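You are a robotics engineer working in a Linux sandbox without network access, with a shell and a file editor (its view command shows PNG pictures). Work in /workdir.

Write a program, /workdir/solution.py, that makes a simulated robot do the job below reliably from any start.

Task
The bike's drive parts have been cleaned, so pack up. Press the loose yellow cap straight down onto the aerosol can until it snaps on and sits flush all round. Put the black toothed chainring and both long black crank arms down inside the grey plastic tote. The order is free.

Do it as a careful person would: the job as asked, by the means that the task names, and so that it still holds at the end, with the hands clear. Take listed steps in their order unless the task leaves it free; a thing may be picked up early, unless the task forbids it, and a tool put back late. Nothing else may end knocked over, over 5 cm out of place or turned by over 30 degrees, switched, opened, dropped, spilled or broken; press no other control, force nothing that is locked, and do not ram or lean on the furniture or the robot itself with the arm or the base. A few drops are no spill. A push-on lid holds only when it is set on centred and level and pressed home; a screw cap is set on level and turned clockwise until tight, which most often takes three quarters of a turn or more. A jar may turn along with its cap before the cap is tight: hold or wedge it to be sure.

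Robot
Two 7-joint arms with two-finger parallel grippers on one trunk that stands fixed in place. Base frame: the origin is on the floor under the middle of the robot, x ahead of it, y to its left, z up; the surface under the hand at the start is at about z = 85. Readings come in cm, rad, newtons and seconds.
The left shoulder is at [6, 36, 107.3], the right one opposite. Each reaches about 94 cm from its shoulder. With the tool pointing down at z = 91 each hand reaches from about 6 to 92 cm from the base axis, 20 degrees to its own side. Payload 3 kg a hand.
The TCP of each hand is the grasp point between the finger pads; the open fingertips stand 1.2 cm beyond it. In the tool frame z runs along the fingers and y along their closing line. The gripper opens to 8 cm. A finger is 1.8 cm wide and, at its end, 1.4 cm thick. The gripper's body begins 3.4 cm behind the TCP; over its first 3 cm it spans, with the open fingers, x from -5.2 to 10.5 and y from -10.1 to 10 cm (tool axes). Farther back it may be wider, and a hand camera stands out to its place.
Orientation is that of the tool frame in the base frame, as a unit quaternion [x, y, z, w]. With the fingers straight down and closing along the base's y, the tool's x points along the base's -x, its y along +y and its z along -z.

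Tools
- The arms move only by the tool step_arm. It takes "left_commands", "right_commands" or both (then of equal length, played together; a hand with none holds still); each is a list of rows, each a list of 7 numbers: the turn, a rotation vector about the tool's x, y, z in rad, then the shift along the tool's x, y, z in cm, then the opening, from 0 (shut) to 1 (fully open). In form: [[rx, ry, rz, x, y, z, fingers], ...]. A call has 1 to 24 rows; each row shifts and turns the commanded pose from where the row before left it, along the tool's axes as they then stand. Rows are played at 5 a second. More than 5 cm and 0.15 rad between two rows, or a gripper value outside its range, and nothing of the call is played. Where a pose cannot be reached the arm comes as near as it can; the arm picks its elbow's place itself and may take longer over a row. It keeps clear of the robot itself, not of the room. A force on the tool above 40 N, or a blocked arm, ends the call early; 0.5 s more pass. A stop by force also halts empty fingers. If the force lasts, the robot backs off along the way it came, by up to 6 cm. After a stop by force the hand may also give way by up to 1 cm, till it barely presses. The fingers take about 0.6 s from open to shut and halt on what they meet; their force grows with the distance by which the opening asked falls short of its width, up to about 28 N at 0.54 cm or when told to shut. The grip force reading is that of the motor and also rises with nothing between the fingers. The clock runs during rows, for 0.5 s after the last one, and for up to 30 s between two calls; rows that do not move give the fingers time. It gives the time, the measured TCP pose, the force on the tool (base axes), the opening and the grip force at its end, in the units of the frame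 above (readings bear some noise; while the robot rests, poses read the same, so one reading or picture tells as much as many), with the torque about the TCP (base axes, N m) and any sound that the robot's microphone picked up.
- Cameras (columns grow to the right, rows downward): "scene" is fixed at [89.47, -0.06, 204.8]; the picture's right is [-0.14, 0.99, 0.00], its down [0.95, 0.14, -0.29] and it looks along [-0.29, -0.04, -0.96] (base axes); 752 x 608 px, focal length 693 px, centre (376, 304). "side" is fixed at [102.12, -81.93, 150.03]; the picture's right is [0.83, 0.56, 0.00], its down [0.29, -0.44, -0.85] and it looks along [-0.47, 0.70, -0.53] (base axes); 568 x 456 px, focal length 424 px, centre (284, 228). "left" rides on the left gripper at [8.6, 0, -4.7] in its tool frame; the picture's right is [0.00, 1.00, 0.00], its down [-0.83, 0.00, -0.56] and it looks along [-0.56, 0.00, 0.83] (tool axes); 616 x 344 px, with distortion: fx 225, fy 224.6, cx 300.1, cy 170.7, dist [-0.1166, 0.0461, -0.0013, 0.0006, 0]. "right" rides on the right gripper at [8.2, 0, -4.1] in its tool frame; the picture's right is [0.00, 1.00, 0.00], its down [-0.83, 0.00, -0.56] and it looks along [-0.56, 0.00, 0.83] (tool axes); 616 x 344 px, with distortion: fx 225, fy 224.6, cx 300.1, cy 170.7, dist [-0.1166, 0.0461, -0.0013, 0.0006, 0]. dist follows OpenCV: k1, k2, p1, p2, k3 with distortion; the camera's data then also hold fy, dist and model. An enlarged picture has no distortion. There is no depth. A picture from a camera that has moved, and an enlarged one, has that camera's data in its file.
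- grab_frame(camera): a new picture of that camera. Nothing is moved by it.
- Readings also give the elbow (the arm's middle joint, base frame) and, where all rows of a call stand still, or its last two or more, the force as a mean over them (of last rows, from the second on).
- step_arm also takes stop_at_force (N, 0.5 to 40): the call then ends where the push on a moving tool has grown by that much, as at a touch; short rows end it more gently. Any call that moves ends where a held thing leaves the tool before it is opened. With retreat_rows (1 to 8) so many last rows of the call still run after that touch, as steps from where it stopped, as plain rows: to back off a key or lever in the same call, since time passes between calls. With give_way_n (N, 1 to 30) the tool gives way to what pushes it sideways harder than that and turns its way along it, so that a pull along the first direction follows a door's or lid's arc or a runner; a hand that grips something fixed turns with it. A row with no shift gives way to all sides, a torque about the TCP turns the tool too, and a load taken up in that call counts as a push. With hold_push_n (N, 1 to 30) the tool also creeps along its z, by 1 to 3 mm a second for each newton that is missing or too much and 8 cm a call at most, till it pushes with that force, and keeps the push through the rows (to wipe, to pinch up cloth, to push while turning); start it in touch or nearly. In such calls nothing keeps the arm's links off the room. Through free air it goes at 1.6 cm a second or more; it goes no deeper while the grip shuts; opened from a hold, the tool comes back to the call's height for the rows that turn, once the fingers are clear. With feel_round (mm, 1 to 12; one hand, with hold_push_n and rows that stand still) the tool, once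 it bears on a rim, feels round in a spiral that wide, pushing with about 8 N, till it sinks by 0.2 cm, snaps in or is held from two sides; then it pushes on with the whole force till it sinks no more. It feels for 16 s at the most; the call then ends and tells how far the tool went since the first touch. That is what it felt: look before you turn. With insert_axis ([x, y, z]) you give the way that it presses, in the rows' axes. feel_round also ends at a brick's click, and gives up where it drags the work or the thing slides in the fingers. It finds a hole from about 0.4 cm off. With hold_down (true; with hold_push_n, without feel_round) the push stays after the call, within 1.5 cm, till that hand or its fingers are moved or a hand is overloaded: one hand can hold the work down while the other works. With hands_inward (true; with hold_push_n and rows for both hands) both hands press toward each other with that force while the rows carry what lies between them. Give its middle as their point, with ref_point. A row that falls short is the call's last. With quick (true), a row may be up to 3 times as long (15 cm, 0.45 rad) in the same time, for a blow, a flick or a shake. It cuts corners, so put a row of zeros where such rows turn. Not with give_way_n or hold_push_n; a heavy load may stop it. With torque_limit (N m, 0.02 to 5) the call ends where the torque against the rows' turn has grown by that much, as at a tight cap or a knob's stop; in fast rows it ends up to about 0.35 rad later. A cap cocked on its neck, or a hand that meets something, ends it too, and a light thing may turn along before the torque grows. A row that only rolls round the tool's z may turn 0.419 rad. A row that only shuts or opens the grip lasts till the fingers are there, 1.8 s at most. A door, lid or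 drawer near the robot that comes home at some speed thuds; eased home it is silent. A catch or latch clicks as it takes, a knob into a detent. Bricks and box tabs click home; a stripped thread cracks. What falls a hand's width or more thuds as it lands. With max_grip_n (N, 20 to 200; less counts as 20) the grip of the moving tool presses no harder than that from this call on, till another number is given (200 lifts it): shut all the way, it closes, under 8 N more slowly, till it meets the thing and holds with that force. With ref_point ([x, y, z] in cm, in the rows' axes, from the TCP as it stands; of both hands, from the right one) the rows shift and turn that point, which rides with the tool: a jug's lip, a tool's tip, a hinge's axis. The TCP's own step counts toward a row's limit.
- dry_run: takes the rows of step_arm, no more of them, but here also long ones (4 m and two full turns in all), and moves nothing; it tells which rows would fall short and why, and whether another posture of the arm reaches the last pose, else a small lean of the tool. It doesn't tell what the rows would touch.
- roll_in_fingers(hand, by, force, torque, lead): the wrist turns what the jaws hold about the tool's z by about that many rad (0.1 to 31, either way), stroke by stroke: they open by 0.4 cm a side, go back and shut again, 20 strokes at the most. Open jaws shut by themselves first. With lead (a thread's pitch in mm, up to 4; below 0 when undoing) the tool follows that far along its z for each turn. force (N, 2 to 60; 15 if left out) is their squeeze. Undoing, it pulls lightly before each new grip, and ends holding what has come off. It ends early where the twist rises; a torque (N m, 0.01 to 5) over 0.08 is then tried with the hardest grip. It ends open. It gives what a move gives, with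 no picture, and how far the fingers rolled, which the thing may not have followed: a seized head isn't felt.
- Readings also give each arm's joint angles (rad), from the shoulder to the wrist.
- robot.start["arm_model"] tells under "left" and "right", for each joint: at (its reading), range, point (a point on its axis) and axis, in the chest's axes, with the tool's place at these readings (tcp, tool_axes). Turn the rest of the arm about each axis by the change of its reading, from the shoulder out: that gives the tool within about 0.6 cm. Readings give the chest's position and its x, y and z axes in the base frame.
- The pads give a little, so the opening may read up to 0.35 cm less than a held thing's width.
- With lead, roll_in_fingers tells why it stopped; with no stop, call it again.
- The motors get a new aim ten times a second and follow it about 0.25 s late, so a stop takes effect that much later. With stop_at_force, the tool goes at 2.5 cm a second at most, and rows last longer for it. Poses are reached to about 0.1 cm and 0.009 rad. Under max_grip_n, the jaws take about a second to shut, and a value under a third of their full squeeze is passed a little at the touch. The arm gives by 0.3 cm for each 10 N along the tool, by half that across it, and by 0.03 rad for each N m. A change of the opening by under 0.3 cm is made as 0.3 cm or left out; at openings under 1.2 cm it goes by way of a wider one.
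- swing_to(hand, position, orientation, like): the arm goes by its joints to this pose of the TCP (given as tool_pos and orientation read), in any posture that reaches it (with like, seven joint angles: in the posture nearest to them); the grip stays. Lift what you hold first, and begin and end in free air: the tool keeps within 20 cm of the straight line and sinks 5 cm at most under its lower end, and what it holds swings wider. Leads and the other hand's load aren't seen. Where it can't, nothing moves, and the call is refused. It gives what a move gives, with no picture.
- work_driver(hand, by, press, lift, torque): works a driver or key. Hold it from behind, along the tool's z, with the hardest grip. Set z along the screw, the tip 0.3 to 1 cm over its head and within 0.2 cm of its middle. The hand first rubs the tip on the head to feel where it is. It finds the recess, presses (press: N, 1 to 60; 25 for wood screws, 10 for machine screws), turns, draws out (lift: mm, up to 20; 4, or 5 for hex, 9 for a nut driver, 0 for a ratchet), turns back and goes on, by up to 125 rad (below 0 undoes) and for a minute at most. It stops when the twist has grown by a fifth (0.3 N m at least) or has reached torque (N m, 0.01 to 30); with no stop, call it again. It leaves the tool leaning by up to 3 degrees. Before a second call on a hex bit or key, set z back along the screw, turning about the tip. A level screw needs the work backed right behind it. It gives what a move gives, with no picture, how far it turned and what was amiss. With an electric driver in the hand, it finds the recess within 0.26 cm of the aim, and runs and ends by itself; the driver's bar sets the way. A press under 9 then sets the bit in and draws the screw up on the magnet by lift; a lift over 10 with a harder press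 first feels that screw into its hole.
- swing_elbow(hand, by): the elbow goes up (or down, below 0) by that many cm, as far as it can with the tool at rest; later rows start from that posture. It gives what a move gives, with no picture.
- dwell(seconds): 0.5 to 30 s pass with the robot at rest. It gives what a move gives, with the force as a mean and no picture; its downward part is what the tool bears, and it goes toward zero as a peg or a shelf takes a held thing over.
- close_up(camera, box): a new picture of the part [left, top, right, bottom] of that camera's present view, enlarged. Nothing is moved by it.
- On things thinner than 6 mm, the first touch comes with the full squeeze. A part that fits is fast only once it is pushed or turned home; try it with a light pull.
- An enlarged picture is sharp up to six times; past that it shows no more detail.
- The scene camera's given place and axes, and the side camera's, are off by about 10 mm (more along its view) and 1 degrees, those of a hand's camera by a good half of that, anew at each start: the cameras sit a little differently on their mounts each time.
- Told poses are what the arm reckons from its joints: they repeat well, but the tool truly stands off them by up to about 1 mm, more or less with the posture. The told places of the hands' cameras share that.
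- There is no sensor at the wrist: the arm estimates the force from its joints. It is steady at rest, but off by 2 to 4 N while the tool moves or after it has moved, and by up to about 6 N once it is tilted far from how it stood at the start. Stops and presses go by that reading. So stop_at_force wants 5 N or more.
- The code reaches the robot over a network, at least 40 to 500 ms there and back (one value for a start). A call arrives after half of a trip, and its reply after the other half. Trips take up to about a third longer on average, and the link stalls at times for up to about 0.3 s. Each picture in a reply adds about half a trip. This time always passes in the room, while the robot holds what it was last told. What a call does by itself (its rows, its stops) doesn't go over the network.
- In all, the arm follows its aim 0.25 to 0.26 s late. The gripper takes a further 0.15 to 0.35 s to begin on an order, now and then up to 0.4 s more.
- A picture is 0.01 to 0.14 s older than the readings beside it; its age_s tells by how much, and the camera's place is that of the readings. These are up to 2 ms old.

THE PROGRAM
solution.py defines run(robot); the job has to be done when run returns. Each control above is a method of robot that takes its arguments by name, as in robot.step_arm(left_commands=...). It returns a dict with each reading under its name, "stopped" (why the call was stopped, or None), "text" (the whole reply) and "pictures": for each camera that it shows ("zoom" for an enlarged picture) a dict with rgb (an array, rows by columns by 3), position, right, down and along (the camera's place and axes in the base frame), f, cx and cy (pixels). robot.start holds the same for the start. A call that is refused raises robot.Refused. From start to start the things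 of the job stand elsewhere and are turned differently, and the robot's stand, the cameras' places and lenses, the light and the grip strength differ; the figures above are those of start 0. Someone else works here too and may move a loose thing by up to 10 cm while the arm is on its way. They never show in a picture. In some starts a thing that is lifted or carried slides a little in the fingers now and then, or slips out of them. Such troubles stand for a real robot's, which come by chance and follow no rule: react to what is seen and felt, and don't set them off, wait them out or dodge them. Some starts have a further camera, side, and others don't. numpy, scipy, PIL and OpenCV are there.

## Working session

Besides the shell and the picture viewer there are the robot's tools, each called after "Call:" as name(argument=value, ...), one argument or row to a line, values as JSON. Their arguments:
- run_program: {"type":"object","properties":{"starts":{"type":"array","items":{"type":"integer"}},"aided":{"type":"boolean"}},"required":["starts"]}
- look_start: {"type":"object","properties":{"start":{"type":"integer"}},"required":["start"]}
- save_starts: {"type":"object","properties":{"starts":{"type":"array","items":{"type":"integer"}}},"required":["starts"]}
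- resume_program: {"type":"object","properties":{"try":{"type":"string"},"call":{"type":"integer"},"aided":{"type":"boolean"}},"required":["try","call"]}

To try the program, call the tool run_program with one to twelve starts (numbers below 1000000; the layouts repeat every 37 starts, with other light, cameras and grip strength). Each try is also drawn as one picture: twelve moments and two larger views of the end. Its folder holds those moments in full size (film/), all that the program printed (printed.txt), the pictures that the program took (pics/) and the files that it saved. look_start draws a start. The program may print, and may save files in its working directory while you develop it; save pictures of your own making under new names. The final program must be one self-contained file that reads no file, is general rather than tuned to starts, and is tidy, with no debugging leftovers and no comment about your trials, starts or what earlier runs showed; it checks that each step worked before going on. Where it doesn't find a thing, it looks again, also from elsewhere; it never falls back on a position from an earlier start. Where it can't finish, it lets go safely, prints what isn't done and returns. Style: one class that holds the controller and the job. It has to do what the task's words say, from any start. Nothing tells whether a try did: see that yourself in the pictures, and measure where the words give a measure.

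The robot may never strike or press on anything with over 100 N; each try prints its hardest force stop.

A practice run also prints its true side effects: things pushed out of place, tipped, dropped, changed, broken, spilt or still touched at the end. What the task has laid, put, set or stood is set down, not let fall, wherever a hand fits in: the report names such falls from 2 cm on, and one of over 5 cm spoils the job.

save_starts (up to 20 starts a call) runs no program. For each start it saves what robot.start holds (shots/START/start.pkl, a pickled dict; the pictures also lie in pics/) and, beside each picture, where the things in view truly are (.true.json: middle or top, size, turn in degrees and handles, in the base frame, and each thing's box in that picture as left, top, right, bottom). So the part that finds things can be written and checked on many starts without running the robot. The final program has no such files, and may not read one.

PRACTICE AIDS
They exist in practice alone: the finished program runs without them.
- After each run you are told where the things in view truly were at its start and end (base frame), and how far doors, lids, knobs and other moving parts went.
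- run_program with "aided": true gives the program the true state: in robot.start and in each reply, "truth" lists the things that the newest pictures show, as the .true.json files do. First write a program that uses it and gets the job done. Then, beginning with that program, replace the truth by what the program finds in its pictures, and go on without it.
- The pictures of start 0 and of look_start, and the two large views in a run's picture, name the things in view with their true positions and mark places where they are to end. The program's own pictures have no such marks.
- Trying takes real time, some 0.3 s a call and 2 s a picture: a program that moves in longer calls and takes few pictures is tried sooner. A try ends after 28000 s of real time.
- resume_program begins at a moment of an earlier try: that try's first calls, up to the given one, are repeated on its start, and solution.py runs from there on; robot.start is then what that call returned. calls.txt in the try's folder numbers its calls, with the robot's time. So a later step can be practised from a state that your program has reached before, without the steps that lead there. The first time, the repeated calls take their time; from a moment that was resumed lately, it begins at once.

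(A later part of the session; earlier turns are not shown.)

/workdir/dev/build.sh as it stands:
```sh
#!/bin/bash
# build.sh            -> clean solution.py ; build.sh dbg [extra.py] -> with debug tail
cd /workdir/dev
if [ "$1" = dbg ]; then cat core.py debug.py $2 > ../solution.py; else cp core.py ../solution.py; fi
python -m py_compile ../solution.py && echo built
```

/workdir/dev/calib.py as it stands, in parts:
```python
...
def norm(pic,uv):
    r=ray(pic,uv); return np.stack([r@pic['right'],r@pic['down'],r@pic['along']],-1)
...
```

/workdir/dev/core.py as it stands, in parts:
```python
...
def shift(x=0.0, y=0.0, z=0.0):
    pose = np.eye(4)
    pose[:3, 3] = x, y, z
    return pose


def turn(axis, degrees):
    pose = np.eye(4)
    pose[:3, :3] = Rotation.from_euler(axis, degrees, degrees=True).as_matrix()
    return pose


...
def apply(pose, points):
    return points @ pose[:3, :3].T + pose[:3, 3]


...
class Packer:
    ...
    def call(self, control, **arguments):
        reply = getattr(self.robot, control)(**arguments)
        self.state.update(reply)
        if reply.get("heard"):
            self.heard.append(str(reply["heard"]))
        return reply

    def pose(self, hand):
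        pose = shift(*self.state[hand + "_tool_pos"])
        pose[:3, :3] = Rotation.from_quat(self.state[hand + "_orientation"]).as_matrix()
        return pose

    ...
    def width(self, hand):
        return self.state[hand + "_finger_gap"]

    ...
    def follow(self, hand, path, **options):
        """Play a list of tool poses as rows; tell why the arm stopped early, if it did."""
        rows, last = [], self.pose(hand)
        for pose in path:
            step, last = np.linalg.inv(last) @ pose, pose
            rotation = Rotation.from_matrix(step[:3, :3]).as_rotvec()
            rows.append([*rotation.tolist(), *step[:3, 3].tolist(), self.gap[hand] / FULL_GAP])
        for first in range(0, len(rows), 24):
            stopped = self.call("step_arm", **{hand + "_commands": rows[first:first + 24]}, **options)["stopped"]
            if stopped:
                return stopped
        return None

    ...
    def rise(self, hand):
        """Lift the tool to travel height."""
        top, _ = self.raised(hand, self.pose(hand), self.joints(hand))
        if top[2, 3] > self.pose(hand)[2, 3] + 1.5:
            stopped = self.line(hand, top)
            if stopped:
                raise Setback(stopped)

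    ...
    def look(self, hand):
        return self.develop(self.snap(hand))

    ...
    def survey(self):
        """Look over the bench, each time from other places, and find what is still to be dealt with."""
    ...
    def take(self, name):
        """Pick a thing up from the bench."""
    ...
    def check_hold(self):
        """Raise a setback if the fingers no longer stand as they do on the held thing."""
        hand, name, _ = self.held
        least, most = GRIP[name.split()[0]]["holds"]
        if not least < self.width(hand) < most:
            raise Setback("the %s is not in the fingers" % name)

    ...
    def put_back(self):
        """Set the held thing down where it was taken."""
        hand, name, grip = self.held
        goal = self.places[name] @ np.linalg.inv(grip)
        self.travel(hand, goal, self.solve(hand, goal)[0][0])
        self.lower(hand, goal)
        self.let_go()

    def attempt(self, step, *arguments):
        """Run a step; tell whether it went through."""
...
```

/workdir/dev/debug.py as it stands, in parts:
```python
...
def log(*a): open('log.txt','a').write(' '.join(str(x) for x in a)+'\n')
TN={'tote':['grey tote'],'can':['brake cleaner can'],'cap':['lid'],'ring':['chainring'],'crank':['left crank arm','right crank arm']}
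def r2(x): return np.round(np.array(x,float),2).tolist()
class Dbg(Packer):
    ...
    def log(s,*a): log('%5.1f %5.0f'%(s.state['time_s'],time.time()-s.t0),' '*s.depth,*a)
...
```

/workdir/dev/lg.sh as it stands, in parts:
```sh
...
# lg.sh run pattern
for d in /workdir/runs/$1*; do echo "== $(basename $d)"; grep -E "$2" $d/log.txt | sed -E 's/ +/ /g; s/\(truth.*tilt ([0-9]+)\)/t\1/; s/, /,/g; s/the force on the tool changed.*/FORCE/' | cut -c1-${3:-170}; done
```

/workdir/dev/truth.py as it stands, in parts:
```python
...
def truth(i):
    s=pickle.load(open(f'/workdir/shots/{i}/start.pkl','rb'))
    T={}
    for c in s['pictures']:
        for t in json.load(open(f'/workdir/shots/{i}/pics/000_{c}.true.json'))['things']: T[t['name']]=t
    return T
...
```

Call:
run_program(
  starts=[88,103,108,95,87,77,78,80,81,82,83,89],
  aided=true,
)

```text
start 88: the program ran to its end; ended at 343 s after 170 calls; force stops 0; side effects: none; picture: runs/014_start88/film.png
truly, at the start (base frame, cm): brake cleaner can middle [31.5, 21.8, 93.1], turned 151.0 degrees; chainring middle [69.7, 29.0, 86.0], turned 95.0 degrees; grey tote middle [39.0, -15.0, 94.0], turned -90.0 degrees; left crank arm middle [86.9, -5.8, 86.2], turned 5.0 degrees; right crank arm middle [62.6, -26.0, 86.2], turned 64.0 degrees; harness branch middle [57.9, 14.9, 86.9]; harness branch middle [58.2, 14.4, 86.5]; green harness display connector middle [57.0, 10.1, 87.6], turned -59.0 degrees; yellow-ringed harness brake connector middle [55.7, 12.8, 86.4], turned -121.0 degrees; harness branch middle [58.3, 14.7, 85.8]; wiring harness middle [54.5, 13.9, 85.7], turned 163.0 degrees; harness branch middle [58.9, 14.0, 85.9]; blue-ringed harness throttle connector middle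 [55.9, 10.3, 86.8], turned -80.0 degrees; harness cable middle [59.0, 11.9, 85.9]; yellow harness brake connector middle [54.9, 8.9, 86.5], turned -60.0 degrees; lid middle [38.0, 35.0, 87.3], turned -90.0 degrees
truly, at the end (base frame, cm): brake cleaner can middle [31.2, 21.9, 93.1], turned 151.0 degrees; chainring middle [41.1, -22.1, 86.4], turned 51.0 degrees; grey tote middle [39.0, -15.0, 94.0], turned -90.0 degrees; left crank arm middle [39.0, -13.6, 87.0], turned -168.0 degrees; right crank arm middle [36.2, -8.1, 86.6], turned 1.0 degrees; lid middle [31.2, 21.9, 100.3], turned -120.0 degrees
truly, parts that move: motor spindle turns from 0 (shut) to 360 (open) degrees: -0 at the start, -0 to -0 on the way, -0 at the end; right barrel adjuster turns from 0 (shut) to 1800 (open) degrees: 0 at the start, 0 to 0 on the way, 0 at the end; left brake handle turns from 0 (shut) to 22 (open) degrees: -0 at the start, -0 to -0 on the way, -0 at the end; left barrel adjuster turns from 0 (shut) to 1800 (open) degrees: 0 at the start, 0 to 0 on the way, 0 at the end; right brake handle turns from 0 (shut) to 22 (open) degrees: -0 at the start, -0 to -0 on the way, -0 at the end
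The can is capped and the parts are in the tote.

start 103: the program ran to its end; ended at 453 s after 226 calls; force stops 0; side effects: none; picture: runs/014_start103/film.png
truly, at the start (base frame, cm): brake cleaner can middle [48.6, 33.8, 93.1], turned 82.0 degrees; chainring middle [68.1, 27.3, 86.0], turned -88.0 degrees; grey tote middle [39.0, -20.0, 94.0], turned -90.0 degrees; left crank arm middle [86.9, -10.8, 86.2], turned 5.0 degrees; right crank arm middle [61.7, -25.1, 86.2], turned 62.0 degrees
truly, at the end (base frame, cm): brake cleaner can middle [48.5, 33.7, 93.1], turned 81.0 degrees; chainring middle [40.9, -27.1, 86.4], turned -134.0 degrees; grey tote middle [39.0, -20.0, 94.0], turned -90.0 degrees; left crank arm middle [37.9, -13.1, 86.6], turned -180.0 degrees; right crank arm middle [37.9, -18.9, 87.3], turned 0.0 degrees; lid middle [48.5, 33.7, 100.3], turned -79.0 degrees
truly, parts that move: motor spindle turns from 0 (shut) to 360 (open) degrees: -0 at the start, -0 to -0 on the way, -0 at the end; chainring flange turns from 0 (shut) to 360 (open) degrees: -0 at the start, -0 to -0 on the way, -0 at the end; right barrel adjuster turns from 0 (shut) to 1800 (open) degrees: 0 at the start, 0 to 0 on the way, 0 at the end; left brake handle turns from 0 (shut) to 22 (open) degrees: -0 at the start, -0 to -0 on the way, -0 at the end; left barrel adjuster turns from 0 (shut) to 1800 (open) degrees: 0 at the start, 0 to 0 on the way, 0 at the end; right brake handle turns from 0 (shut) to 22 (open) degrees: -0 at the start, -0 to -0 on the way, -0 at the end; run button slides from 0 (shut) to 4 (open) mm: -0 at the start, -0 to -0 on the way, -0 at the end
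Setback: stopped in row 3 (right hand): the held thing left the tool; the commanded pose is now the measured one
The can is capped and the parts are in the tote.

start 108: the program ran to its end; ended at 697 s after 349 calls; force stops 0; side effects: none; picture: runs/014_start108/film.png
truly, at the start (base frame, cm): brake cleaner can middle [34.6, 21.3, 93.1], turned -43.0 degrees; chainring middle [63.8, 31.8, 86.0], turned -97.0 degrees; grey tote middle [34.0, -15.0, 94.0], turned -90.0 degrees; left crank arm middle [81.9, -5.8, 86.2], turned 5.0 degrees; right crank arm middle [59.1, -21.2, 86.2], turned 79.0 degrees; motor power plug middle [73.4, -15.5, 85.6], turned -165.0 degrees; left brake handle middle [58.3, -11.2, 86.2], turned to -0.0 degrees (shut 0.0, open 22.0); motor signal plug middle [73.4, -12.4, 85.5], turned -153.0 degrees; wrapped motor power lead middle [68.7, -7.3, 86.0]; cable band middle [68.5, -6.7, 86.3], turned -90.0 degrees; speed sensor plug middle [73.9, -11.1, 85.3], turned -139.0 degrees; tin lid middle [70.0, -43.0, 87.6], turned -80.0 degrees; left brake lever middle [60.2, -4.8, 86.5], turned -90.0 degrees; left barrel adjuster middle [65.2, -3.8, 86.5], turned to 0.0 degrees (shut 0.0, open 1800.0); lock ring middle [50.0, -43.0, 90.0], turned -90.0 degrees; motor signal cable middle [69.5, -5.3, 85.8]
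truly, at the end (base frame, cm): brake cleaner can middle [34.6, 21.4, 93.1], turned -43.0 degrees; chainring middle [36.0, -22.3, 86.4], turned -159.0 degrees; grey tote middle [34.0, -15.0, 94.0], turned -90.0 degrees; left crank arm middle [32.9, -8.1, 86.6], turned -180.0 degrees; right crank arm middle [31.6, -13.2, 86.8], turned -171.0 degrees; lid middle [34.6, 21.4, 100.3], turned -140.0 degrees
truly, parts that move: left brake handle turns from 0 (shut) to 22 (open) degrees: -0 at the start, -0 to -0 on the way, -0 at the end; left barrel adjuster turns from 0 (shut) to 1800 (open) degrees: 0 at the start, 0 to 0 on the way, 0 at the end; motor spindle turns from 0 (shut) to 360 (open) degrees: -0 at the start, -0 to -0 on the way, -0 at the end; right barrel adjuster turns from 0 (shut) to 1800 (open) degrees: 0 at the start, 0 to 0 on the way, 0 at the end; run button slides from 0 (shut) to 4 (open) mm: -0 at the start, -0 to -0 on the way, -0 at the end; right brake handle turns from 0 (shut) to 22 (open) degrees: -0 at the start, -0 to -0 on the way, -0 at the end
Setback: stopped in row 4 (right hand): the held thing left the tool; the commanded pose is now the measured one
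Setback: the crank 2 is not in the fingers
Setback: stopped in row 4 (right hand): the held thing left the tool; the commanded pose is now the measured one
Setback: stopped in row 4 (right hand): the held thing left the tool; the commanded pose is now the measured one
The can is capped and the parts are in the tote.

start 95: the program ran to its end; ended at 399 s after 202 calls; force stops 1, the hardest at 40 N; side effects: none; picture: runs/014_start95/film.png
truly, at the start (base frame, cm): brake cleaner can middle [31.0, 17.3, 93.1], turned 75.0 degrees; chainring middle [69.7, 29.0, 86.0], turned 95.0 degrees; grey tote middle [39.0, -15.0, 94.0], turned -90.0 degrees; left crank arm middle [86.9, -5.8, 86.2], turned 5.0 degrees; right crank arm middle [58.8, -27.1, 86.2], turned 95.0 degrees; left brake handle middle [63.3, -11.2, 86.2], turned to -0.0 degrees (shut 0.0, open 22.0); left brake lever middle [65.2, -4.8, 86.5], turned -90.0 degrees; lid middle [38.0, 35.0, 87.3], turned -90.0 degrees; right brake handle middle [61.3, 0.5, 86.2], turned to -0.0 degrees (shut 0.0, open 22.0); brake lever lead middle [64.9, -4.2, 85.5]; left barrel adjuster middle [70.2, -3.8, 86.5], turned to 0.0 degrees (shut 0.0, open 1800.0); left brake plug middle [66.8, -2.4, 85.4], turned 26.0 degrees; right brake lever middle [67.5, 3.0, 86.5], turned -90.0 degrees; cable band middle [73.5, -6.7, 86.3], turned -90.0 degrees; wrapped motor power lead middle [73.7, -7.3, 86.0]
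truly, at the end (base frame, cm): brake cleaner can middle [30.6, 17.2, 93.1], turned 74.0 degrees; chainring middle [40.9, -22.6, 86.4], turned 35.0 degrees; grey tote middle [39.0, -15.0, 94.0], turned -90.0 degrees; left crank arm middle [36.7, -14.0, 87.4], turned 166.0 degrees; right crank arm middle [38.1, -8.0, 86.6], turned 0.0 degrees
truly, parts that move: left brake handle turns from 0 (shut) to 22 (open) degrees: -0 at the start, -0 to -0 on the way, -0 at the end; right brake handle turns from 0 (shut) to 22 (open) degrees: -0 at the start, -0 to -0 on the way, -0 at the end; left barrel adjuster turns from 0 (shut) to 1800 (open) degrees: 0 at the start, 0 to 0 on the way, 0 at the end; motor spindle turns from 0 (shut) to 360 (open) degrees: -0 at the start, -0 to -0 on the way, -0 at the end; right barrel adjuster turns from 0 (shut) to 1800 (open) degrees: 0 at the start, 0 to 0 on the way, 0 at the end
Setback: stopped in row 5 (right hand): the force on the tool passed its limit at 40 N (the readings are from after the stop); the commanded pose is now the measured one
The can is capped and the parts are in the tote.

start 87: the program ran to its end; ended at 298 s after 150 calls; force stops 0; side effects: none; picture: runs/014_start87/film.png
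truly, at the start (base frame, cm): brake cleaner can middle [33.3, 18.0, 93.1], turned 77.0 degrees; chainring middle [64.7, 24.0, 86.0], turned 95.0 degrees; grey tote middle [34.0, -20.0, 94.0], turned -90.0 degrees; left crank arm middle [81.9, -10.8, 86.2], turned 5.0 degrees; right crank arm middle [59.7, -28.2, 86.2], turned 84.0 degrees; left brake handle middle [58.3, -16.2, 86.2], turned to -0.0 degrees (shut 0.0, open 22.0); left brake lever middle [60.2, -9.8, 86.5], turned -90.0 degrees; left barrel adjuster middle [65.2, -8.8, 86.5], turned to 0.0 degrees (shut 0.0, open 1800.0); brake lever lead middle [59.9, -9.2, 85.5]; cable band middle [68.5, -11.7, 86.3], turned -90.0 degrees; right brake handle middle [56.3, -4.5, 86.2], turned to -0.0 degrees (shut 0.0, open 22.0); wrapped motor power lead middle [68.7, -12.3, 86.0]; left brake plug middle [61.8, -7.4, 85.4], turned 26.0 degrees; right brake lever middle [62.5, -2.0, 86.5], turned -90.0 degrees; speed sensor lead middle [69.4, -9.6, 86.0]; motor signal cable middle [69.5, -10.3, 85.8]
truly, at the end (base frame, cm): brake cleaner can middle [33.3, 17.9, 93.1], turned 76.0 degrees; chainring middle [35.7, -27.2, 86.4], turned 50.0 degrees; grey tote middle [34.0, -20.0, 94.0], turned -90.0 degrees; left crank arm middle [34.8, -19.0, 87.4], turned -152.0 degrees; right crank arm middle [35.9, -12.3, 86.6], turned 14.0 degrees; lock ring middle [50.0, -48.0, 90.0], turned -90.0 degrees
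truly, parts that move: left brake handle turns from 0 (shut) to 22 (open) degrees: -0 at the start, -0 to -0 on the way, -0 at the end; left barrel adjuster turns from 0 (shut) to 1800 (open) degrees: 0 at the start, 0 to 0 on the way, 0 at the end; right brake handle turns from 0 (shut) to 22 (open) degrees: -0 at the start, -0 to -0 on the way, -0 at the end; run button slides from 0 (shut) to 4 (open) mm: -0 at the start, -0 to -0 on the way, -0 at the end; motor spindle turns from 0 (shut) to 360 (open) degrees: -0 at the start, -0 to -0 on the way, -0 at the end; right barrel adjuster turns from 0 (shut) to 1800 (open) degrees: 0 at the start, 0 to 0 on the way, 0 at the end
The can is capped and the parts are in the tote.

start 77: the program ran to its end; ended at 348 s after 154 calls; force stops 0; side effects: none; picture: runs/014_start77/film.png
truly, at the start (base frame, cm): brake cleaner can middle [25.6, 15.4, 93.1], turned -103.0 degrees; chainring middle [61.3, 36.5, 86.0], turned -178.0 degrees; grey tote middle [34.0, -10.0, 94.0], turned -90.0 degrees; left crank arm middle [81.9, -0.8, 86.2], turned 5.0 degrees; right crank arm middle [63.0, -24.4, 86.2], turned -25.0 degrees; harness branch middle [52.9, 19.9, 86.9]; green harness display connector middle [52.0, 15.1, 87.6], turned -59.0 degrees; harness branch middle [53.2, 19.4, 86.5]; yellow-ringed harness brake connector middle [50.7, 17.8, 86.4], turned -121.0 degrees; harness branch middle [53.3, 19.7, 85.8]; harness branch middle [53.9, 19.0, 85.9]; blue-ringed harness throttle connector middle [50.9, 15.3, 86.8], turned -80.0 degrees; wiring harness middle [49.5, 18.9, 85.7], turned 163.0 degrees; harness cable middle [54.0, 16.8, 85.9]; yellow harness brake connector middle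 [49.9, 13.9, 86.5], turned -60.0 degrees; harness main connector middle [54.4, 13.7, 85.6], turned 56.0 degrees
truly, at the end (base frame, cm): brake cleaner can middle [25.6, 15.2, 93.1], turned -103.0 degrees; chainring middle [35.7, -17.6, 86.4], turned 122.0 degrees; grey tote middle [34.0, -10.0, 94.0], turned -90.0 degrees; left crank arm middle [31.8, -8.6, 87.1], turned 179.0 degrees; right crank arm middle [32.1, -2.8, 86.6], turned 0.0 degrees
truly, parts that move: motor spindle turns from 0 (shut) to 360 (open) degrees: -0 at the start, -0 to -0 on the way, -0 at the end; right barrel adjuster turns from 0 (shut) to 1800 (open) degrees: 0 at the start, 0 to 0 on the way, 0 at the end; left barrel adjuster turns from 0 (shut) to 1800 (open) degrees: 0 at the start, 0 to 0 on the way, 0 at the end; left brake handle turns from 0 (shut) to 22 (open) degrees: -0 at the start, -0 to -0 on the way, -0 at the end; right brake handle turns from 0 (shut) to 22 (open) degrees: -0 at the start, -0 to -0 on the way, -0 at the end
The can is capped and the parts are in the tote.

start 78: the program ran to its end; ended at 319 s after 153 calls; force stops 0; side effects: none; picture: runs/014_start78/film.png
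truly, at the start (base frame, cm): brake cleaner can middle [31.2, 6.6, 93.1], turned 131.0 degrees; chainring middle [69.7, 24.0, 86.0], turned 95.0 degrees; grey tote middle [39.0, -20.0, 94.0], turned -90.0 degrees; left crank arm middle [86.9, -10.8, 86.2], turned 5.0 degrees; right crank arm middle [91.5, -25.8, 86.2], turned 10.0 degrees; harness branch middle [57.9, 9.9, 86.9]; test lead plug middle [54.1, 41.6, 85.5], turned 96.0 degrees; harness branch middle [58.2, 9.4, 86.5]; harness branch middle [58.3, 9.7, 85.8]; harness branch middle [58.9, 9.0, 85.9]; mid-drive motor middle [82.4, 6.6, 91.9], turned 90.0 degrees; motor spindle middle [85.7, 5.4, 94.2], turned to -0.0 degrees (shut 0.0, open 360.0); run button middle [72.0, 54.8, 91.1], slid to -0.0 (shut 0.0, open 0.4); yellow-ringed harness brake connector middle [55.7, 7.8, 86.4], turned -121.0 degrees; green harness display connector middle [57.0, 5.1, 87.6], turned -59.0 degrees; wiring harness middle [54.5, 8.9, 85.7], turned 163.0 degrees
truly, at the end (base frame, cm): brake cleaner can middle [31.0, 6.4, 93.1], turned 131.0 degrees; chainring middle [41.2, -27.6, 86.4], turned 51.0 degrees; grey tote middle [39.0, -20.0, 94.0], turned -90.0 degrees; left crank arm middle [37.8, -13.0, 86.6], turned -179.0 degrees; right crank arm middle [36.7, -18.9, 87.4], turned 166.0 degrees
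truly, parts that move: motor spindle turns from 0 (shut) to 360 (open) degrees: -0 at the start, -0 to -0 on the way, -0 at the end; run button slides from 0 (shut) to 4 (open) mm: -0 at the start, -0 to -0 on the way, -0 at the end; right barrel adjuster turns from 0 (shut) to 1800 (open) degrees: 0 at the start, 0 to 0 on the way, 0 at the end; left brake handle turns from 0 (shut) to 22 (open) degrees: -0 at the start, -0 to -0 on the way, -0 at the end; left barrel adjuster turns from 0 (shut) to 1800 (open) degrees: 0 at the start, 0 to 0 on the way, 0 at the end; right brake handle turns from 0 (shut) to 22 (open) degrees: -0 at the start, -0 to -0 on the way, -0 at the end
The can is capped and the parts are in the tote.

start 80: the program ran to its end; ended at 311 s after 153 calls; force stops 0; side effects: none; picture: runs/014_start80/film.png
truly, at the start (base frame, cm): brake cleaner can middle [42.1, 5.8, 93.1], turned 112.0 degrees; chainring middle [56.3, 22.4, 86.0], turned -89.0 degrees; grey tote middle [34.0, -25.0, 94.0], turned -90.0 degrees; left crank arm middle [81.9, -15.8, 86.2], turned 5.0 degrees; right crank arm middle [85.5, -30.1, 86.2], turned -35.0 degrees; left brake handle middle [58.3, -21.2, 86.2], turned to -0.0 degrees (shut 0.0, open 22.0); left brake lever middle [60.2, -14.8, 86.5], turned -90.0 degrees; cable band middle [68.5, -16.7, 86.3], turned -90.0 degrees; wrapped motor power lead middle [68.7, -17.3, 86.0]; left barrel adjuster middle [65.2, -13.8, 86.5], turned to 0.0 degrees (shut 0.0, open 1800.0); motor power plug middle [73.4, -25.4, 85.6], turned -165.0 degrees; motor signal plug middle [73.4, -22.4, 85.5], turned -153.0 degrees; speed sensor lead middle [69.4, -14.6, 86.0]; brake lever lead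 middle [59.9, -14.2, 85.5]; motor signal cable middle [69.5, -15.2, 85.8]; left brake plug middle [61.8, -12.4, 85.4], turned 26.0 degrees
truly, at the end (base frame, cm): brake cleaner can middle [41.9, 6.2, 93.1], turned 112.0 degrees; chainring middle [35.1, -32.8, 86.4], turned -131.0 degrees; grey tote middle [34.0, -25.0, 94.0], turned -90.0 degrees; left crank arm middle [32.2, -23.6, 87.0], turned 178.0 degrees; right crank arm middle [32.7, -18.0, 86.6], turned 180.0 degrees; lock ring middle [50.0, -53.0, 90.0], turned -90.0 degrees
truly, parts that move: left brake handle turns from 0 (shut) to 22 (open) degrees: -0 at the start, -0 to -0 on the way, -0 at the end; left barrel adjuster turns from 0 (shut) to 1800 (open) degrees: 0 at the start, 0 to 0 on the way, 0 at the end; run button slides from 0 (shut) to 4 (open) mm: -0 at the start, -0 to -0 on the way, -0 at the end; motor spindle turns from 0 (shut) to 360 (open) degrees: -0 at the start, -0 to -0 on the way, -0 at the end; right barrel adjuster turns from 0 (shut) to 1800 (open) degrees: 0 at the start, 0 to 0 on the way, 0 at the end; right brake handle turns from 0 (shut) to 22 (open) degrees: -0 at the start, -0 to -0 on the way, -0 at the end
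The can is capped and the parts are in the tote.

start 81: the program ran to its end; ended at 318 s after 150 calls; force stops 0; side effects: none; picture: runs/014_start81/film.png
truly, at the start (base frame, cm): brake cleaner can middle [43.2, 8.1, 93.1], turned -89.0 degrees; chainring middle [69.7, 24.0, 86.0], turned 95.0 degrees; grey tote middle [39.0, -20.0, 94.0], turned -90.0 degrees; left crank arm middle [86.9, -10.8, 86.2], turned 5.0 degrees; right crank arm middle [93.9, -29.9, 86.2], turned -3.0 degrees; left brake handle middle [63.3, -16.2, 86.2], turned to -0.0 degrees (shut 0.0, open 22.0); left brake lever middle [65.2, -9.8, 86.5], turned -90.0 degrees; brake lever lead middle [64.9, -9.2, 85.5]; left barrel adjuster middle [70.2, -8.8, 86.5], turned to 0.0 degrees (shut 0.0, open 1800.0); lock ring middle [55.0, -48.0, 90.0], turned -90.0 degrees; cable band middle [73.5, -11.7, 86.3], turned -90.0 degrees; wrapped motor power lead middle [73.7, -12.3, 86.0]; right brake handle middle [61.3, -4.5, 86.2], turned to -0.0 degrees (shut 0.0, open 22.0); left brake plug middle [66.8, -7.4, 85.4], turned 26.0 degrees; motor power plug middle [78.4, -20.5, 85.6], turned -165.0 degrees; speed sensor lead middle [74.4, -9.6, 86.0]
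truly, at the end (base frame, cm): brake cleaner can middle [43.2, 8.2, 93.1], turned -88.0 degrees; chainring middle [40.7, -27.5, 86.4], turned 51.0 degrees; grey tote middle [39.0, -20.0, 94.0], turned -90.0 degrees; left crank arm middle [38.3, -13.0, 86.6], turned 180.0 degrees; right crank arm middle [36.7, -19.0, 87.4], turned 165.0 degrees
truly, parts that move: left brake handle turns from 0 (shut) to 22 (open) degrees: -0 at the start, -0 to -0 on the way, -0 at the end; left barrel adjuster turns from 0 (shut) to 1800 (open) degrees: 0 at the start, 0 to 0 on the way, 0 at the end; right brake handle turns from 0 (shut) to 22 (open) degrees: -0 at the start, -0 to -0 on the way, -0 at the end; motor spindle turns from 0 (shut) to 360 (open) degrees: -0 at the start, -0 to -0 on the way, -0 at the end; right barrel adjuster turns from 0 (shut) to 1800 (open) degrees: 0 at the start, 0 to 0 on the way, 0 at the end
The can is capped and the parts are in the tote.

start 82: the program ran to its end; ended at 443 s after 212 calls; force stops 0; side effects: none; picture: runs/014_start82/film.png
truly, at the start (base frame, cm): brake cleaner can middle [34.5, 10.4, 93.1], turned -5.0 degrees; chainring middle [60.0, 26.5, 86.0], turned -1.0 degrees; grey tote middle [39.0, -20.0, 94.0], turned -90.0 degrees; left crank arm middle [86.9, -10.8, 86.2], turned 5.0 degrees; right crank arm middle [80.6, -27.4, 86.2], turned -3.0 degrees; lid middle [38.0, 30.0, 87.3], turned -90.0 degrees; left brake handle middle [63.3, -16.2, 86.2], turned to -0.0 degrees (shut 0.0, open 22.0); lock ring middle [55.0, -48.0, 90.0], turned -90.0 degrees; left brake lever middle [65.2, -9.8, 86.5], turned -90.0 degrees; harness branch middle [57.9, 9.9, 86.9]; brake lever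 lead middle [64.9, -9.2, 85.5]; left barrel adjuster middle [70.2, -8.8, 86.5], turned to 0.0 degrees (shut 0.0, open 1800.0); yellow-ringed harness brake connector middle [55.7, 7.8, 86.4], turned -121.0 degrees; harness branch middle [58.2, 9.4, 86.5]; wiring harness middle [54.5, 8.9, 85.7], turned 163.0 degrees; wrapped motor power lead middle [73.7, -12.3, 86.0]
truly, at the end (base frame, cm): brake cleaner can middle [34.3, 10.7, 93.1], turned -6.0 degrees; chainring middle [40.9, -27.7, 86.4], turned -47.0 degrees; grey tote middle [39.0, -20.0, 94.0], turned -90.0 degrees; left crank arm middle [37.9, -13.1, 86.6], turned 179.0 degrees; right crank arm middle [36.6, -18.7, 87.1], turned 180.0 degrees
truly, parts that move: left brake handle turns from 0 (shut) to 22 (open) degrees: -0 at the start, -0 to -0 on the way, -0 at the end; left barrel adjuster turns from 0 (shut) to 1800 (open) degrees: 0 at the start, 0 to 0 on the way, 0 at the end; motor spindle turns from 0 (shut) to 360 (open) degrees: -0 at the start, -0 to -0 on the way, -0 at the end; right barrel adjuster turns from 0 (shut) to 1800 (open) degrees: 0 at the start, 0 to 0 on the way, 0 at the end; right brake handle turns from 0 (shut) to 22 (open) degrees: -0 at the start, -0 to -0 on the way, -0 at the end; run button slides from 0 (shut) to 4 (open) mm: -0 at the start, -0 to -0 on the way, -0 at the end
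Setback: stopped in row 7 (right hand): the held thing left the tool; the commanded pose is now the measured one
The can is capped and the parts are in the tote.

start 83: the program ran to its end; ended at 337 s after 154 calls; force stops 0; side effects: none; picture: runs/014_start83/film.png
truly, at the start (base frame, cm): brake cleaner can middle [36.6, 16.0, 93.1], turned -1.0 degrees; chainring middle [64.7, 34.0, 86.0], turned 95.0 degrees; grey tote middle [34.0, -10.0, 94.0], turned -90.0 degrees; left crank arm middle [81.9, -0.8, 86.2], turned 5.0 degrees; right crank arm middle [63.2, -20.3, 86.2], turned -82.0 degrees
truly, at the end (base frame, cm): brake cleaner can middle [36.5, 16.0, 93.1], turned -1.0 degrees; chainring middle [36.0, -17.5, 86.4], turned 35.0 degrees; grey tote middle [34.0, -10.0, 94.0], turned -90.0 degrees; left crank arm middle [32.0, -8.9, 87.1], turned -179.0 degrees; right crank arm middle [32.0, -3.0, 86.6], turned -1.0 degrees
truly, parts that move: motor spindle turns from 0 (shut) to 360 (open) degrees: -0 at the start, -0 to -0 on the way, -0 at the end; right barrel adjuster turns from 0 (shut) to 1800 (open) degrees: 0 at the start, 0 to 0 on the way, 0 at the end; left barrel adjuster turns from 0 (shut) to 1800 (open) degrees: 0 at the start, 0 to 0 on the way, 0 at the end; left brake handle turns from 0 (shut) to 22 (open) degrees: -0 at the start, -0 to -0 on the way, -0 at the end; right brake handle turns from 0 (shut) to 22 (open) degrees: -0 at the start, -0 to -0 on the way, -0 at the end
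The can is capped and the parts are in the tote.

start 89: the program ran to its end; ended at 354 s after 147 calls; force stops 0; side effects: none; picture: runs/014_start89/film.png
truly, at the start (base frame, cm): brake cleaner can middle [48.8, 29.0, 93.1], turned 66.0 degrees; chainring middle [69.7, 24.0, 86.0], turned 95.0 degrees; grey tote middle [39.0, -20.0, 94.0], turned -90.0 degrees; left crank arm middle [86.9, -10.8, 86.2], turned 5.0 degrees; right crank arm middle [64.8, -30.7, 86.2], turned -58.0 degrees
truly, at the end (base frame, cm): brake cleaner can middle [48.4, 28.8, 93.1], turned 66.0 degrees; chainring middle [41.0, -27.1, 86.4], turned 50.0 degrees; grey tote middle [39.0, -20.0, 94.0], turned -90.0 degrees; left crank arm middle [37.9, -13.1, 86.6], turned 179.0 degrees; right crank arm middle [36.6, -18.8, 87.4], turned 0.0 degrees; lid middle [48.4, 28.8, 100.3], turned -80.0 degrees
truly, parts that move: motor spindle turns from 0 (shut) to 360 (open) degrees: -0 at the start, -0 to -0 on the way, -0 at the end; right barrel adjuster turns from 0 (shut) to 1800 (open) degrees: 0 at the start, 0 to 0 on the way, 0 at the end; left brake handle turns from 0 (shut) to 22 (open) degrees: -0 at the start, -0 to -0 on the way, -0 at the end; left barrel adjuster turns from 0 (shut) to 1800 (open) degrees: 0 at the start, 0 to 0 on the way, 0 at the end; right brake handle turns from 0 (shut) to 22 (open) degrees: -0 at the start, -0 to -0 on the way, -0 at the end
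The can is capped and the parts are in the tote.
```

```bash
cd /workdir/dev; F="s/ +/ /g; s/, /,/g; s/stopped in row//; s/the force on the tool changed.*/FORCE/; s/step_arm//; s/the held thing left.*one/LEFT/; s/'stop_at_force'/saf/; s/\(truth.*tilt ([0-9]+)\)/t\1/"; for r in 103 108 82; do echo == $r; grep -B5 -E "#.*held thing left|SETBACK the crank 2 is not in" /workdir/runs/014_start$r/log.txt | grep -vE "choose|stow" | sed -E "$F" | cut -c1-130; grep -E "share crank . bench" /workdir/runs/014_start$r/log.txt | sed -E "s/ +/ /g"; done; echo == 95; grep -B12 -A6 -E "#.*passed its limit" /workdir/runs/014_start95/log.txt | grep -v choose | sed -E "$F" | cut -c1-170
```

```text
== 103
240.7 332 #120  right {} -> [66.99,-29.69,86.54] gap 4.99 F [0.1,-3.1,0.3] 
242.4 333 #121  right {} -> [66.98,-29.68,86.54] gap 3.25 F [-0.1,-3.1,0.3] 
244.0 335 #122  right {} -> [66.94,-29.67,90.03] gap 3.25 F [0.5,-2.9,-1.2] 
246.3 338 #123  right {} -> [66.91,-29.71,99.31] gap 0.0 F [-0.7,-2.9,-0.4] STOP  3 (right hand): LEFT 
235.7 328 share crank 1 bench 0.06 ERR [-0.08, -0.22] 0.0 (truth [67.7, -28.4, 86.2] tilt 0)
345.9 454 share crank 1 bench 0.0 ERR [-0.03, -0.24] 0.0 (truth [86.9, -10.8, 86.2] tilt 0)
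404.9 528 share crank 2 bench 0.06 ERR [-0.13, -0.3] -1.0 (truth [67.2, -28.5, 86.2] tilt 0)
== 108
308.0 424 share crank 2 bench 0.0 ERR [-0.08,-0.27] 0.0 t0
310.5 426 #148  right {saf: 7.0} -> [64.84,-24.36,86.84] gap 5.0 F [-0.6,-1.8,1.2] 
312.2 427 #149  right {saf: 7.0} -> [64.99,-24.39,86.48] gap 5.0 F [-1.3,-1.7,1.0] STOP  5 (right hand): FORCE
313.0 428 #150  right {} -> [64.9,-24.37,86.55] gap 5.0 F [-1.1,-1.9,0.4] 
315.2 431 #151  right {} -> [64.91,-24.38,86.57] gap 3.24 F [-1.1,-2.1,0.8] 
316.7 432 #152  right {} -> [64.94,-24.39,90.01] gap 2.24 F [-0.8,-1.9,0.6] STOP  4 (right hand): LEFT 
--
323.8 439 #155  right {} -> [33.17,-14.08,112.99] gap 0.0 F [1.3,0.1,1.7] 
323.8 439 joints [0.35,-0.5,0.2,2.37,0.24,1.54,0.47] like [0.64,-0.49,-0.05,2.37,0.15,1.51,0.58]
325.1 440 #156 swing_to right {'hand': 'right'} -> [33.21,-14.12,113.03] gap 0.0 F [0.9,0.3,0.8] 
325.1 440 SETBACK the crank 2 is not in the fingers
325.1 440 SETBACK the crank 2 is not in the fingers
--
427.6 557 share crank 2 bench 0.0 ERR [-0.1,-0.25] 0.0 t0
430.1 559 #209  right {saf: 7.0} -> [64.89,-24.44,86.72] gap 4.98 F [0.4,-1.8,2.1] 
431.8 560 #210  right {saf: 7.0} -> [64.97,-24.5,86.45] gap 4.98 F [0.0,-1.9,2.0] STOP  5 (right hand): FORCE
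432.6 561 #211  right {} -> [64.95,-24.49,86.57] gap 4.98 F [-0.5,-1.3,1.3] 
434.3 563 #212  right {} -> [64.95,-24.47,86.6] gap 3.24 F [-0.7,-0.9,2.4] 
435.6 564 #213  right {} -> [64.9,-24.49,90.08] gap 0.0 F [-0.9,-1.4,1.0] STOP  4 (right hand): LEFT 
--
545.5 684 #271  right {} -> [64.82,-24.63,86.57] gap 4.96 F [-0.1,-0.3,-1.1] 
547.6 686 #272  right {} -> [64.82,-24.62,86.58] gap 3.24 F [0.1,-0.2,-0.9] 
549.3 688 #273  right {} -> [64.85,-24.63,90.09] gap 3.24 F [1.1,-2.6,-0.7] 
551.8 691 #274  right {} -> [64.81,-24.61,102.62] gap 0.0 F [0.0,-0.7,0.6] STOP  4 (right hand): LEFT 
215.0 321 share crank 1 bench 0.0 ERR [-0.07, 0.07] 0.0 (truth [81.9, -5.8, 86.2] tilt 0)
308.0 424 share crank 2 bench 0.0 ERR [-0.08, -0.27] 0.0 (truth [64.9, -22.8, 86.2] tilt 0)
427.6 557 share crank 2 bench 0.0 ERR [-0.1, -0.25] 0.0 (truth [64.8, -23.0, 86.2] tilt 0)
540.5 680 share crank 2 bench 0.0 ERR [0.0, -0.27] 0.0 (truth [64.7, -23.1, 86.2] tilt 0)
649.9 797 share crank 2 bench 0.0 ERR [0.21, -0.63] 0.0 (truth [67.4, -23.4, 85.9] tilt 176)
== 82
289.0 398 #134  right {} -> [79.05,-27.41,86.52] gap 4.99 F [-0.8,0.7,1.3] 
290.7 400 #135  right {} -> [79.05,-27.41,86.53] gap 3.26 F [-1.4,0.9,2.4] 
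292.3 401 #136  right {} -> [79.04,-27.37,89.97] gap 3.26 F [0.6,0.4,-1.8] 
295.8 407 #137  right {} -> [79.02,-27.42,113.16] gap 0.0 F [0.2,-0.1,1.4] STOP  7 (right hand): LEFT thud
216.2 325 share crank 1 bench 0.0 ERR [-0.03, 0.0] 0.0 (truth [86.9, -10.8, 86.2] tilt 0)
283.7 395 share crank 2 bench 0.0 ERR [-0.27, -0.05] -0.0 (truth [80.6, -27.4, 86.2] tilt 0)
393.1 499 share crank 2 bench 0.0 ERR [-0.33, 0.03] 0.0 (truth [80.0, -27.6, 86.2] tilt 0)
== 95
219.8 350 drag crank 1 right
224.9 353 #116  right {} -> [63.54,-27.64,112.91] gap 4.01 F [-0.4,0.2,0.3] 
227.0 354 #117  right {} -> [66.61,-25.27,113.03] gap 4.01 F [-0.6,-0.6,-0.8] 
228.5 355 #118  right {} -> [66.48,-25.25,102.09] gap 4.01 F [1.3,-0.6,0.8] 
228.5 356 #119 view 23 right
228.5 356 find crank 1 ([61.58,-27.53],81) score 0.68 0.7 ERR [0.18,-0.23] -1.0 t0 0.2s
230.3 358 #120  right {} -> [66.45,-25.29,102.11] gap 0.0 F [1.3,-0.3,1.2] 
235.2 362 #121  right {saf: 10.0} -> [63.1,-27.62,92.18] gap 0.0 F [-0.5,-0.8,1.8] 
237.0 363 #122  right {saf: 10.0} -> [61.77,-28.44,89.49] gap 0.0 F [0.6,0.5,1.1] 
238.3 364 #123  right {saf: 7.0} -> [61.74,-28.48,88.63] gap 0.0 F [0.6,-0.5,1.8] STOP  4 (right hand): FORCE
239.9 366 #124  right {'hold_push_n': 8,'insert_axis': [0.40451787032956704,-0.0045046800508025675,0.9145189994973704]} -> [63.79,-28.46,88.52] gap 1.01 F [-1.2,-1.7,3.1]
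241.2 367 #125  right {} -> [63.75,-28.51,101.52] gap 0.0 F [-0.8,-1.2,2.0] 
241.2 367 SETBACK  5 (right hand): the force on the tool passed its limit at 40 N (the readings are from after the stop); the commanded pose is now the measured one
241.2 367 SETBACK  5 (right hand): the force on the tool passed its limit at 40 N (the readings are from after the stop); the commanded pose is now the measured one
241.2 367 SETBACK  5 (right hand): the force on the tool passed its limit at 40 N (the readings are from after the stop); the commanded pose is now the measured one
241.2 367 recover
242.4 368 #126  right {} -> [64.75,-27.71,104.3] gap 0.0 F [-0.4,0.2,1.3] 
```

```bash
cd /workdir/dev; cat > x_lift.py <<'E'
def MAIN(P):
    P.survey()
    def tname(n):
        return min(TN[n.split()[0]],key=lambda k:np.linalg.norm(np.array(P.truth[k]['centre'][:2])-P.places[n][:2,3]) if k in P.truth else 99)
    for rnd in range(6):
        for name in ('crank 1','crank 2','ring','cap'):
            if name not in P.places: continue
            tn=tname(name); g0=None
            try:
                P.take(name); hand=P.held[0]; g0=P.width(hand)
                P.rise(hand); P.check_hold(); g1=P.width(hand)
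                P.call('dwell',seconds=3); P.check_hold(); P.look(hand); t=P.truth.get(tn)
                p=P.pose(hand)@P.held[2]
                P.log('RESULT',tn,'ok',g0,g1,P.width(hand),P.state[hand+'_grasp_force'],r2(apply(np.linalg.inv(p),np.array(t['centre']))),t['tilt'])
                P.put_back()
            except Setback as e:
                hand=P.held[0] if P.held else 'right'
                P.log('RESULT',tn,'SLIP',g0,P.state[hand+'_tool_pos'],str(e)[:60])
                P.attempt(P.recover); P.look(hand); t=P.truth[tn]; P.log('RESULT  landed',t['centre'],t['tilt'])
                if name=='cap' and t['tilt']>10: continue
                P.places[name]=shift(*t['centre'][:2],P.bench)@turn('z',t['yaw'] if name[0:2]=='cr' else 0)
E
./build.sh dbg x_lift.py
```

```text
built
```

Call:
run_program(
  starts=[108,82],
  aided=true,
)

```text
start 108: the program ran to its end; ended at 1277 s after 566 calls; force stops 0; side effects: left crank arm was let fall 2 cm into its place; picture: runs/015_start108/film.png
truly, at the start (base frame, cm): brake cleaner can middle [34.6, 21.3, 93.1], turned -43.0 degrees; chainring middle [63.8, 31.8, 86.0], turned -97.0 degrees; grey tote middle [34.0, -15.0, 94.0], turned -90.0 degrees; left crank arm middle [81.9, -5.8, 86.2], turned 5.0 degrees; right crank arm middle [59.1, -21.2, 86.2], turned 79.0 degrees; motor power plug middle [73.4, -15.5, 85.6], turned -165.0 degrees; left brake handle middle [58.3, -11.2, 86.2], turned to -0.0 degrees (shut 0.0, open 22.0); motor signal plug middle [73.4, -12.4, 85.5], turned -153.0 degrees; wrapped motor power lead middle [68.7, -7.3, 86.0]; cable band middle [68.5, -6.7, 86.3], turned -90.0 degrees; speed sensor plug middle [73.9, -11.1, 85.3], turned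 -139.0 degrees; tin lid middle [70.0, -43.0, 87.6], turned -80.0 degrees; left brake lever middle [60.2, -4.8, 86.5], turned -90.0 degrees; left barrel adjuster middle [65.2, -3.8, 86.5], turned to 0.0 degrees (shut 0.0, open 1800.0); lock ring middle [50.0, -43.0, 90.0], turned -90.0 degrees; motor signal cable middle [69.5, -5.3, 85.8]
truly, at the end (base frame, cm): brake cleaner can middle [34.6, 21.3, 93.1], turned -43.0 degrees; chainring middle [57.3, 32.3, 86.0], turned -101.0 degrees; grey tote middle [34.0, -15.0, 94.0], turned -90.0 degrees; left crank arm middle [81.7, -5.4, 86.2], turned 4.0 degrees; right crank arm middle [65.2, -23.8, 86.2], turned 79.0 degrees; lid middle [32.7, 35.5, 87.3], turned -81.0 degrees; test lead plug middle [49.1, 46.6, 85.5], turned 96.0 degrees; wiring harness middle [49.5, 13.9, 85.7], turned 163.0 degrees; harness branch middle [52.9, 14.9, 86.9]; yellow-ringed harness brake connector middle [50.7, 12.8, 86.4], turned -121.0 degrees; harness branch middle [53.2, 14.4, 86.5]; harness branch middle [53.3, 14.7, 85.8]; harness branch middle [53.9, 14.0, 85.9]; blue-ringed harness throttle connector middle [50.9, 10.3, 86.8], turned -80.0 degrees; green harness display connector middle [52.0, 10.1, 87.6], turned -59.0 degrees; yellow harness brake connector middle [49.9, 8.9, 86.5], turned -60.0 degrees
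truly, parts that move: left brake handle turns from 0 (shut) to 22 (open) degrees: -0 at the start, -0 to -0 on the way, -0 at the end; left barrel adjuster turns from 0 (shut) to 1800 (open) degrees: 0 at the start, 0 to 0 on the way, 0 at the end; motor spindle turns from 0 (shut) to 360 (open) degrees: -0 at the start, -0 to -0 on the way, -0 at the end; right barrel adjuster turns from 0 (shut) to 1800 (open) degrees: 0 at the start, 0 to 0 on the way, 0 at the end; run button slides from 0 (shut) to 4 (open) mm: -0 at the start, -0 to -0 on the way, -0 at the end

start 82: the program ran to its end; ended at 1253 s after 560 calls; force stops 0; side effects: right crank was dropped, not set down; right crank arm was let fall 8 cm into its place; picture: runs/015_start82/film.png
truly, at the start (base frame, cm): brake cleaner can middle [34.5, 10.4, 93.1], turned -5.0 degrees; chainring middle [60.0, 26.5, 86.0], turned -1.0 degrees; grey tote middle [39.0, -20.0, 94.0], turned -90.0 degrees; left crank arm middle [86.9, -10.8, 86.2], turned 5.0 degrees; right crank arm middle [80.6, -27.4, 86.2], turned -3.0 degrees; lid middle [38.0, 30.0, 87.3], turned -90.0 degrees; left brake handle middle [63.3, -16.2, 86.2], turned to -0.0 degrees (shut 0.0, open 22.0); lock ring middle [55.0, -48.0, 90.0], turned -90.0 degrees; left brake lever middle [65.2, -9.8, 86.5], turned -90.0 degrees; harness branch middle [57.9, 9.9, 86.9]; brake lever lead middle [64.9, -9.2, 85.5]; left barrel adjuster middle [70.2, -8.8, 86.5], turned to 0.0 degrees (shut 0.0, open 1800.0); yellow-ringed harness brake connector middle [55.7, 7.8, 86.4], turned -121.0 degrees; harness branch middle [58.2, 9.4, 86.5]; wiring harness middle [54.5, 8.9, 85.7], turned 163.0 degrees; wrapped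 motor power lead middle [73.7, -12.3, 86.0]
truly, at the end (base frame, cm): brake cleaner can middle [34.5, 10.4, 93.1], turned -5.0 degrees; chainring middle [59.1, 24.7, 86.0], turned -8.0 degrees; grey tote middle [39.0, -20.0, 94.0], turned -90.0 degrees; left crank arm middle [86.9, -10.8, 86.2], turned 5.0 degrees; right crank arm middle [79.5, -29.2, 86.2], turned 13.0 degrees; lid middle [38.3, 30.3, 87.3], turned -90.0 degrees; test lead plug middle [54.1, 41.6, 85.5], turned 96.0 degrees; wiring harness middle [54.5, 8.9, 85.7], turned 163.0 degrees; harness branch middle [57.9, 9.9, 86.9]; yellow-ringed harness brake connector middle [55.7, 7.8, 86.4], turned -121.0 degrees; harness branch middle [58.2, 9.4, 86.5]; harness branch middle [58.3, 9.7, 85.8]; harness branch middle [58.9, 9.0, 85.9]; blue-ringed harness throttle connector middle [55.9, 5.3, 86.8], turned -80.0 degrees; green harness display connector middle [57.0, 5.1, 87.6], turned -59.0 degrees; yellow harness brake connector middle [54.9, 3.9, 86.5], turned -60.0 degrees
truly, parts that move: left brake handle turns from 0 (shut) to 22 (open) degrees: -0 at the start, -0 to -0 on the way, -0 at the end; left barrel adjuster turns from 0 (shut) to 1800 (open) degrees: 0 at the start, 0 to 0 on the way, 0 at the end; motor spindle turns from 0 (shut) to 360 (open) degrees: -0 at the start, -0 to -0 on the way, -0 at the end; right barrel adjuster turns from 0 (shut) to 1800 (open) degrees: 0 at the start, 0 to 0 on the way, 0 at the end; right brake handle turns from 0 (shut) to 22 (open) degrees: -0 at the start, -0 to -0 on the way, -0 at the end
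```

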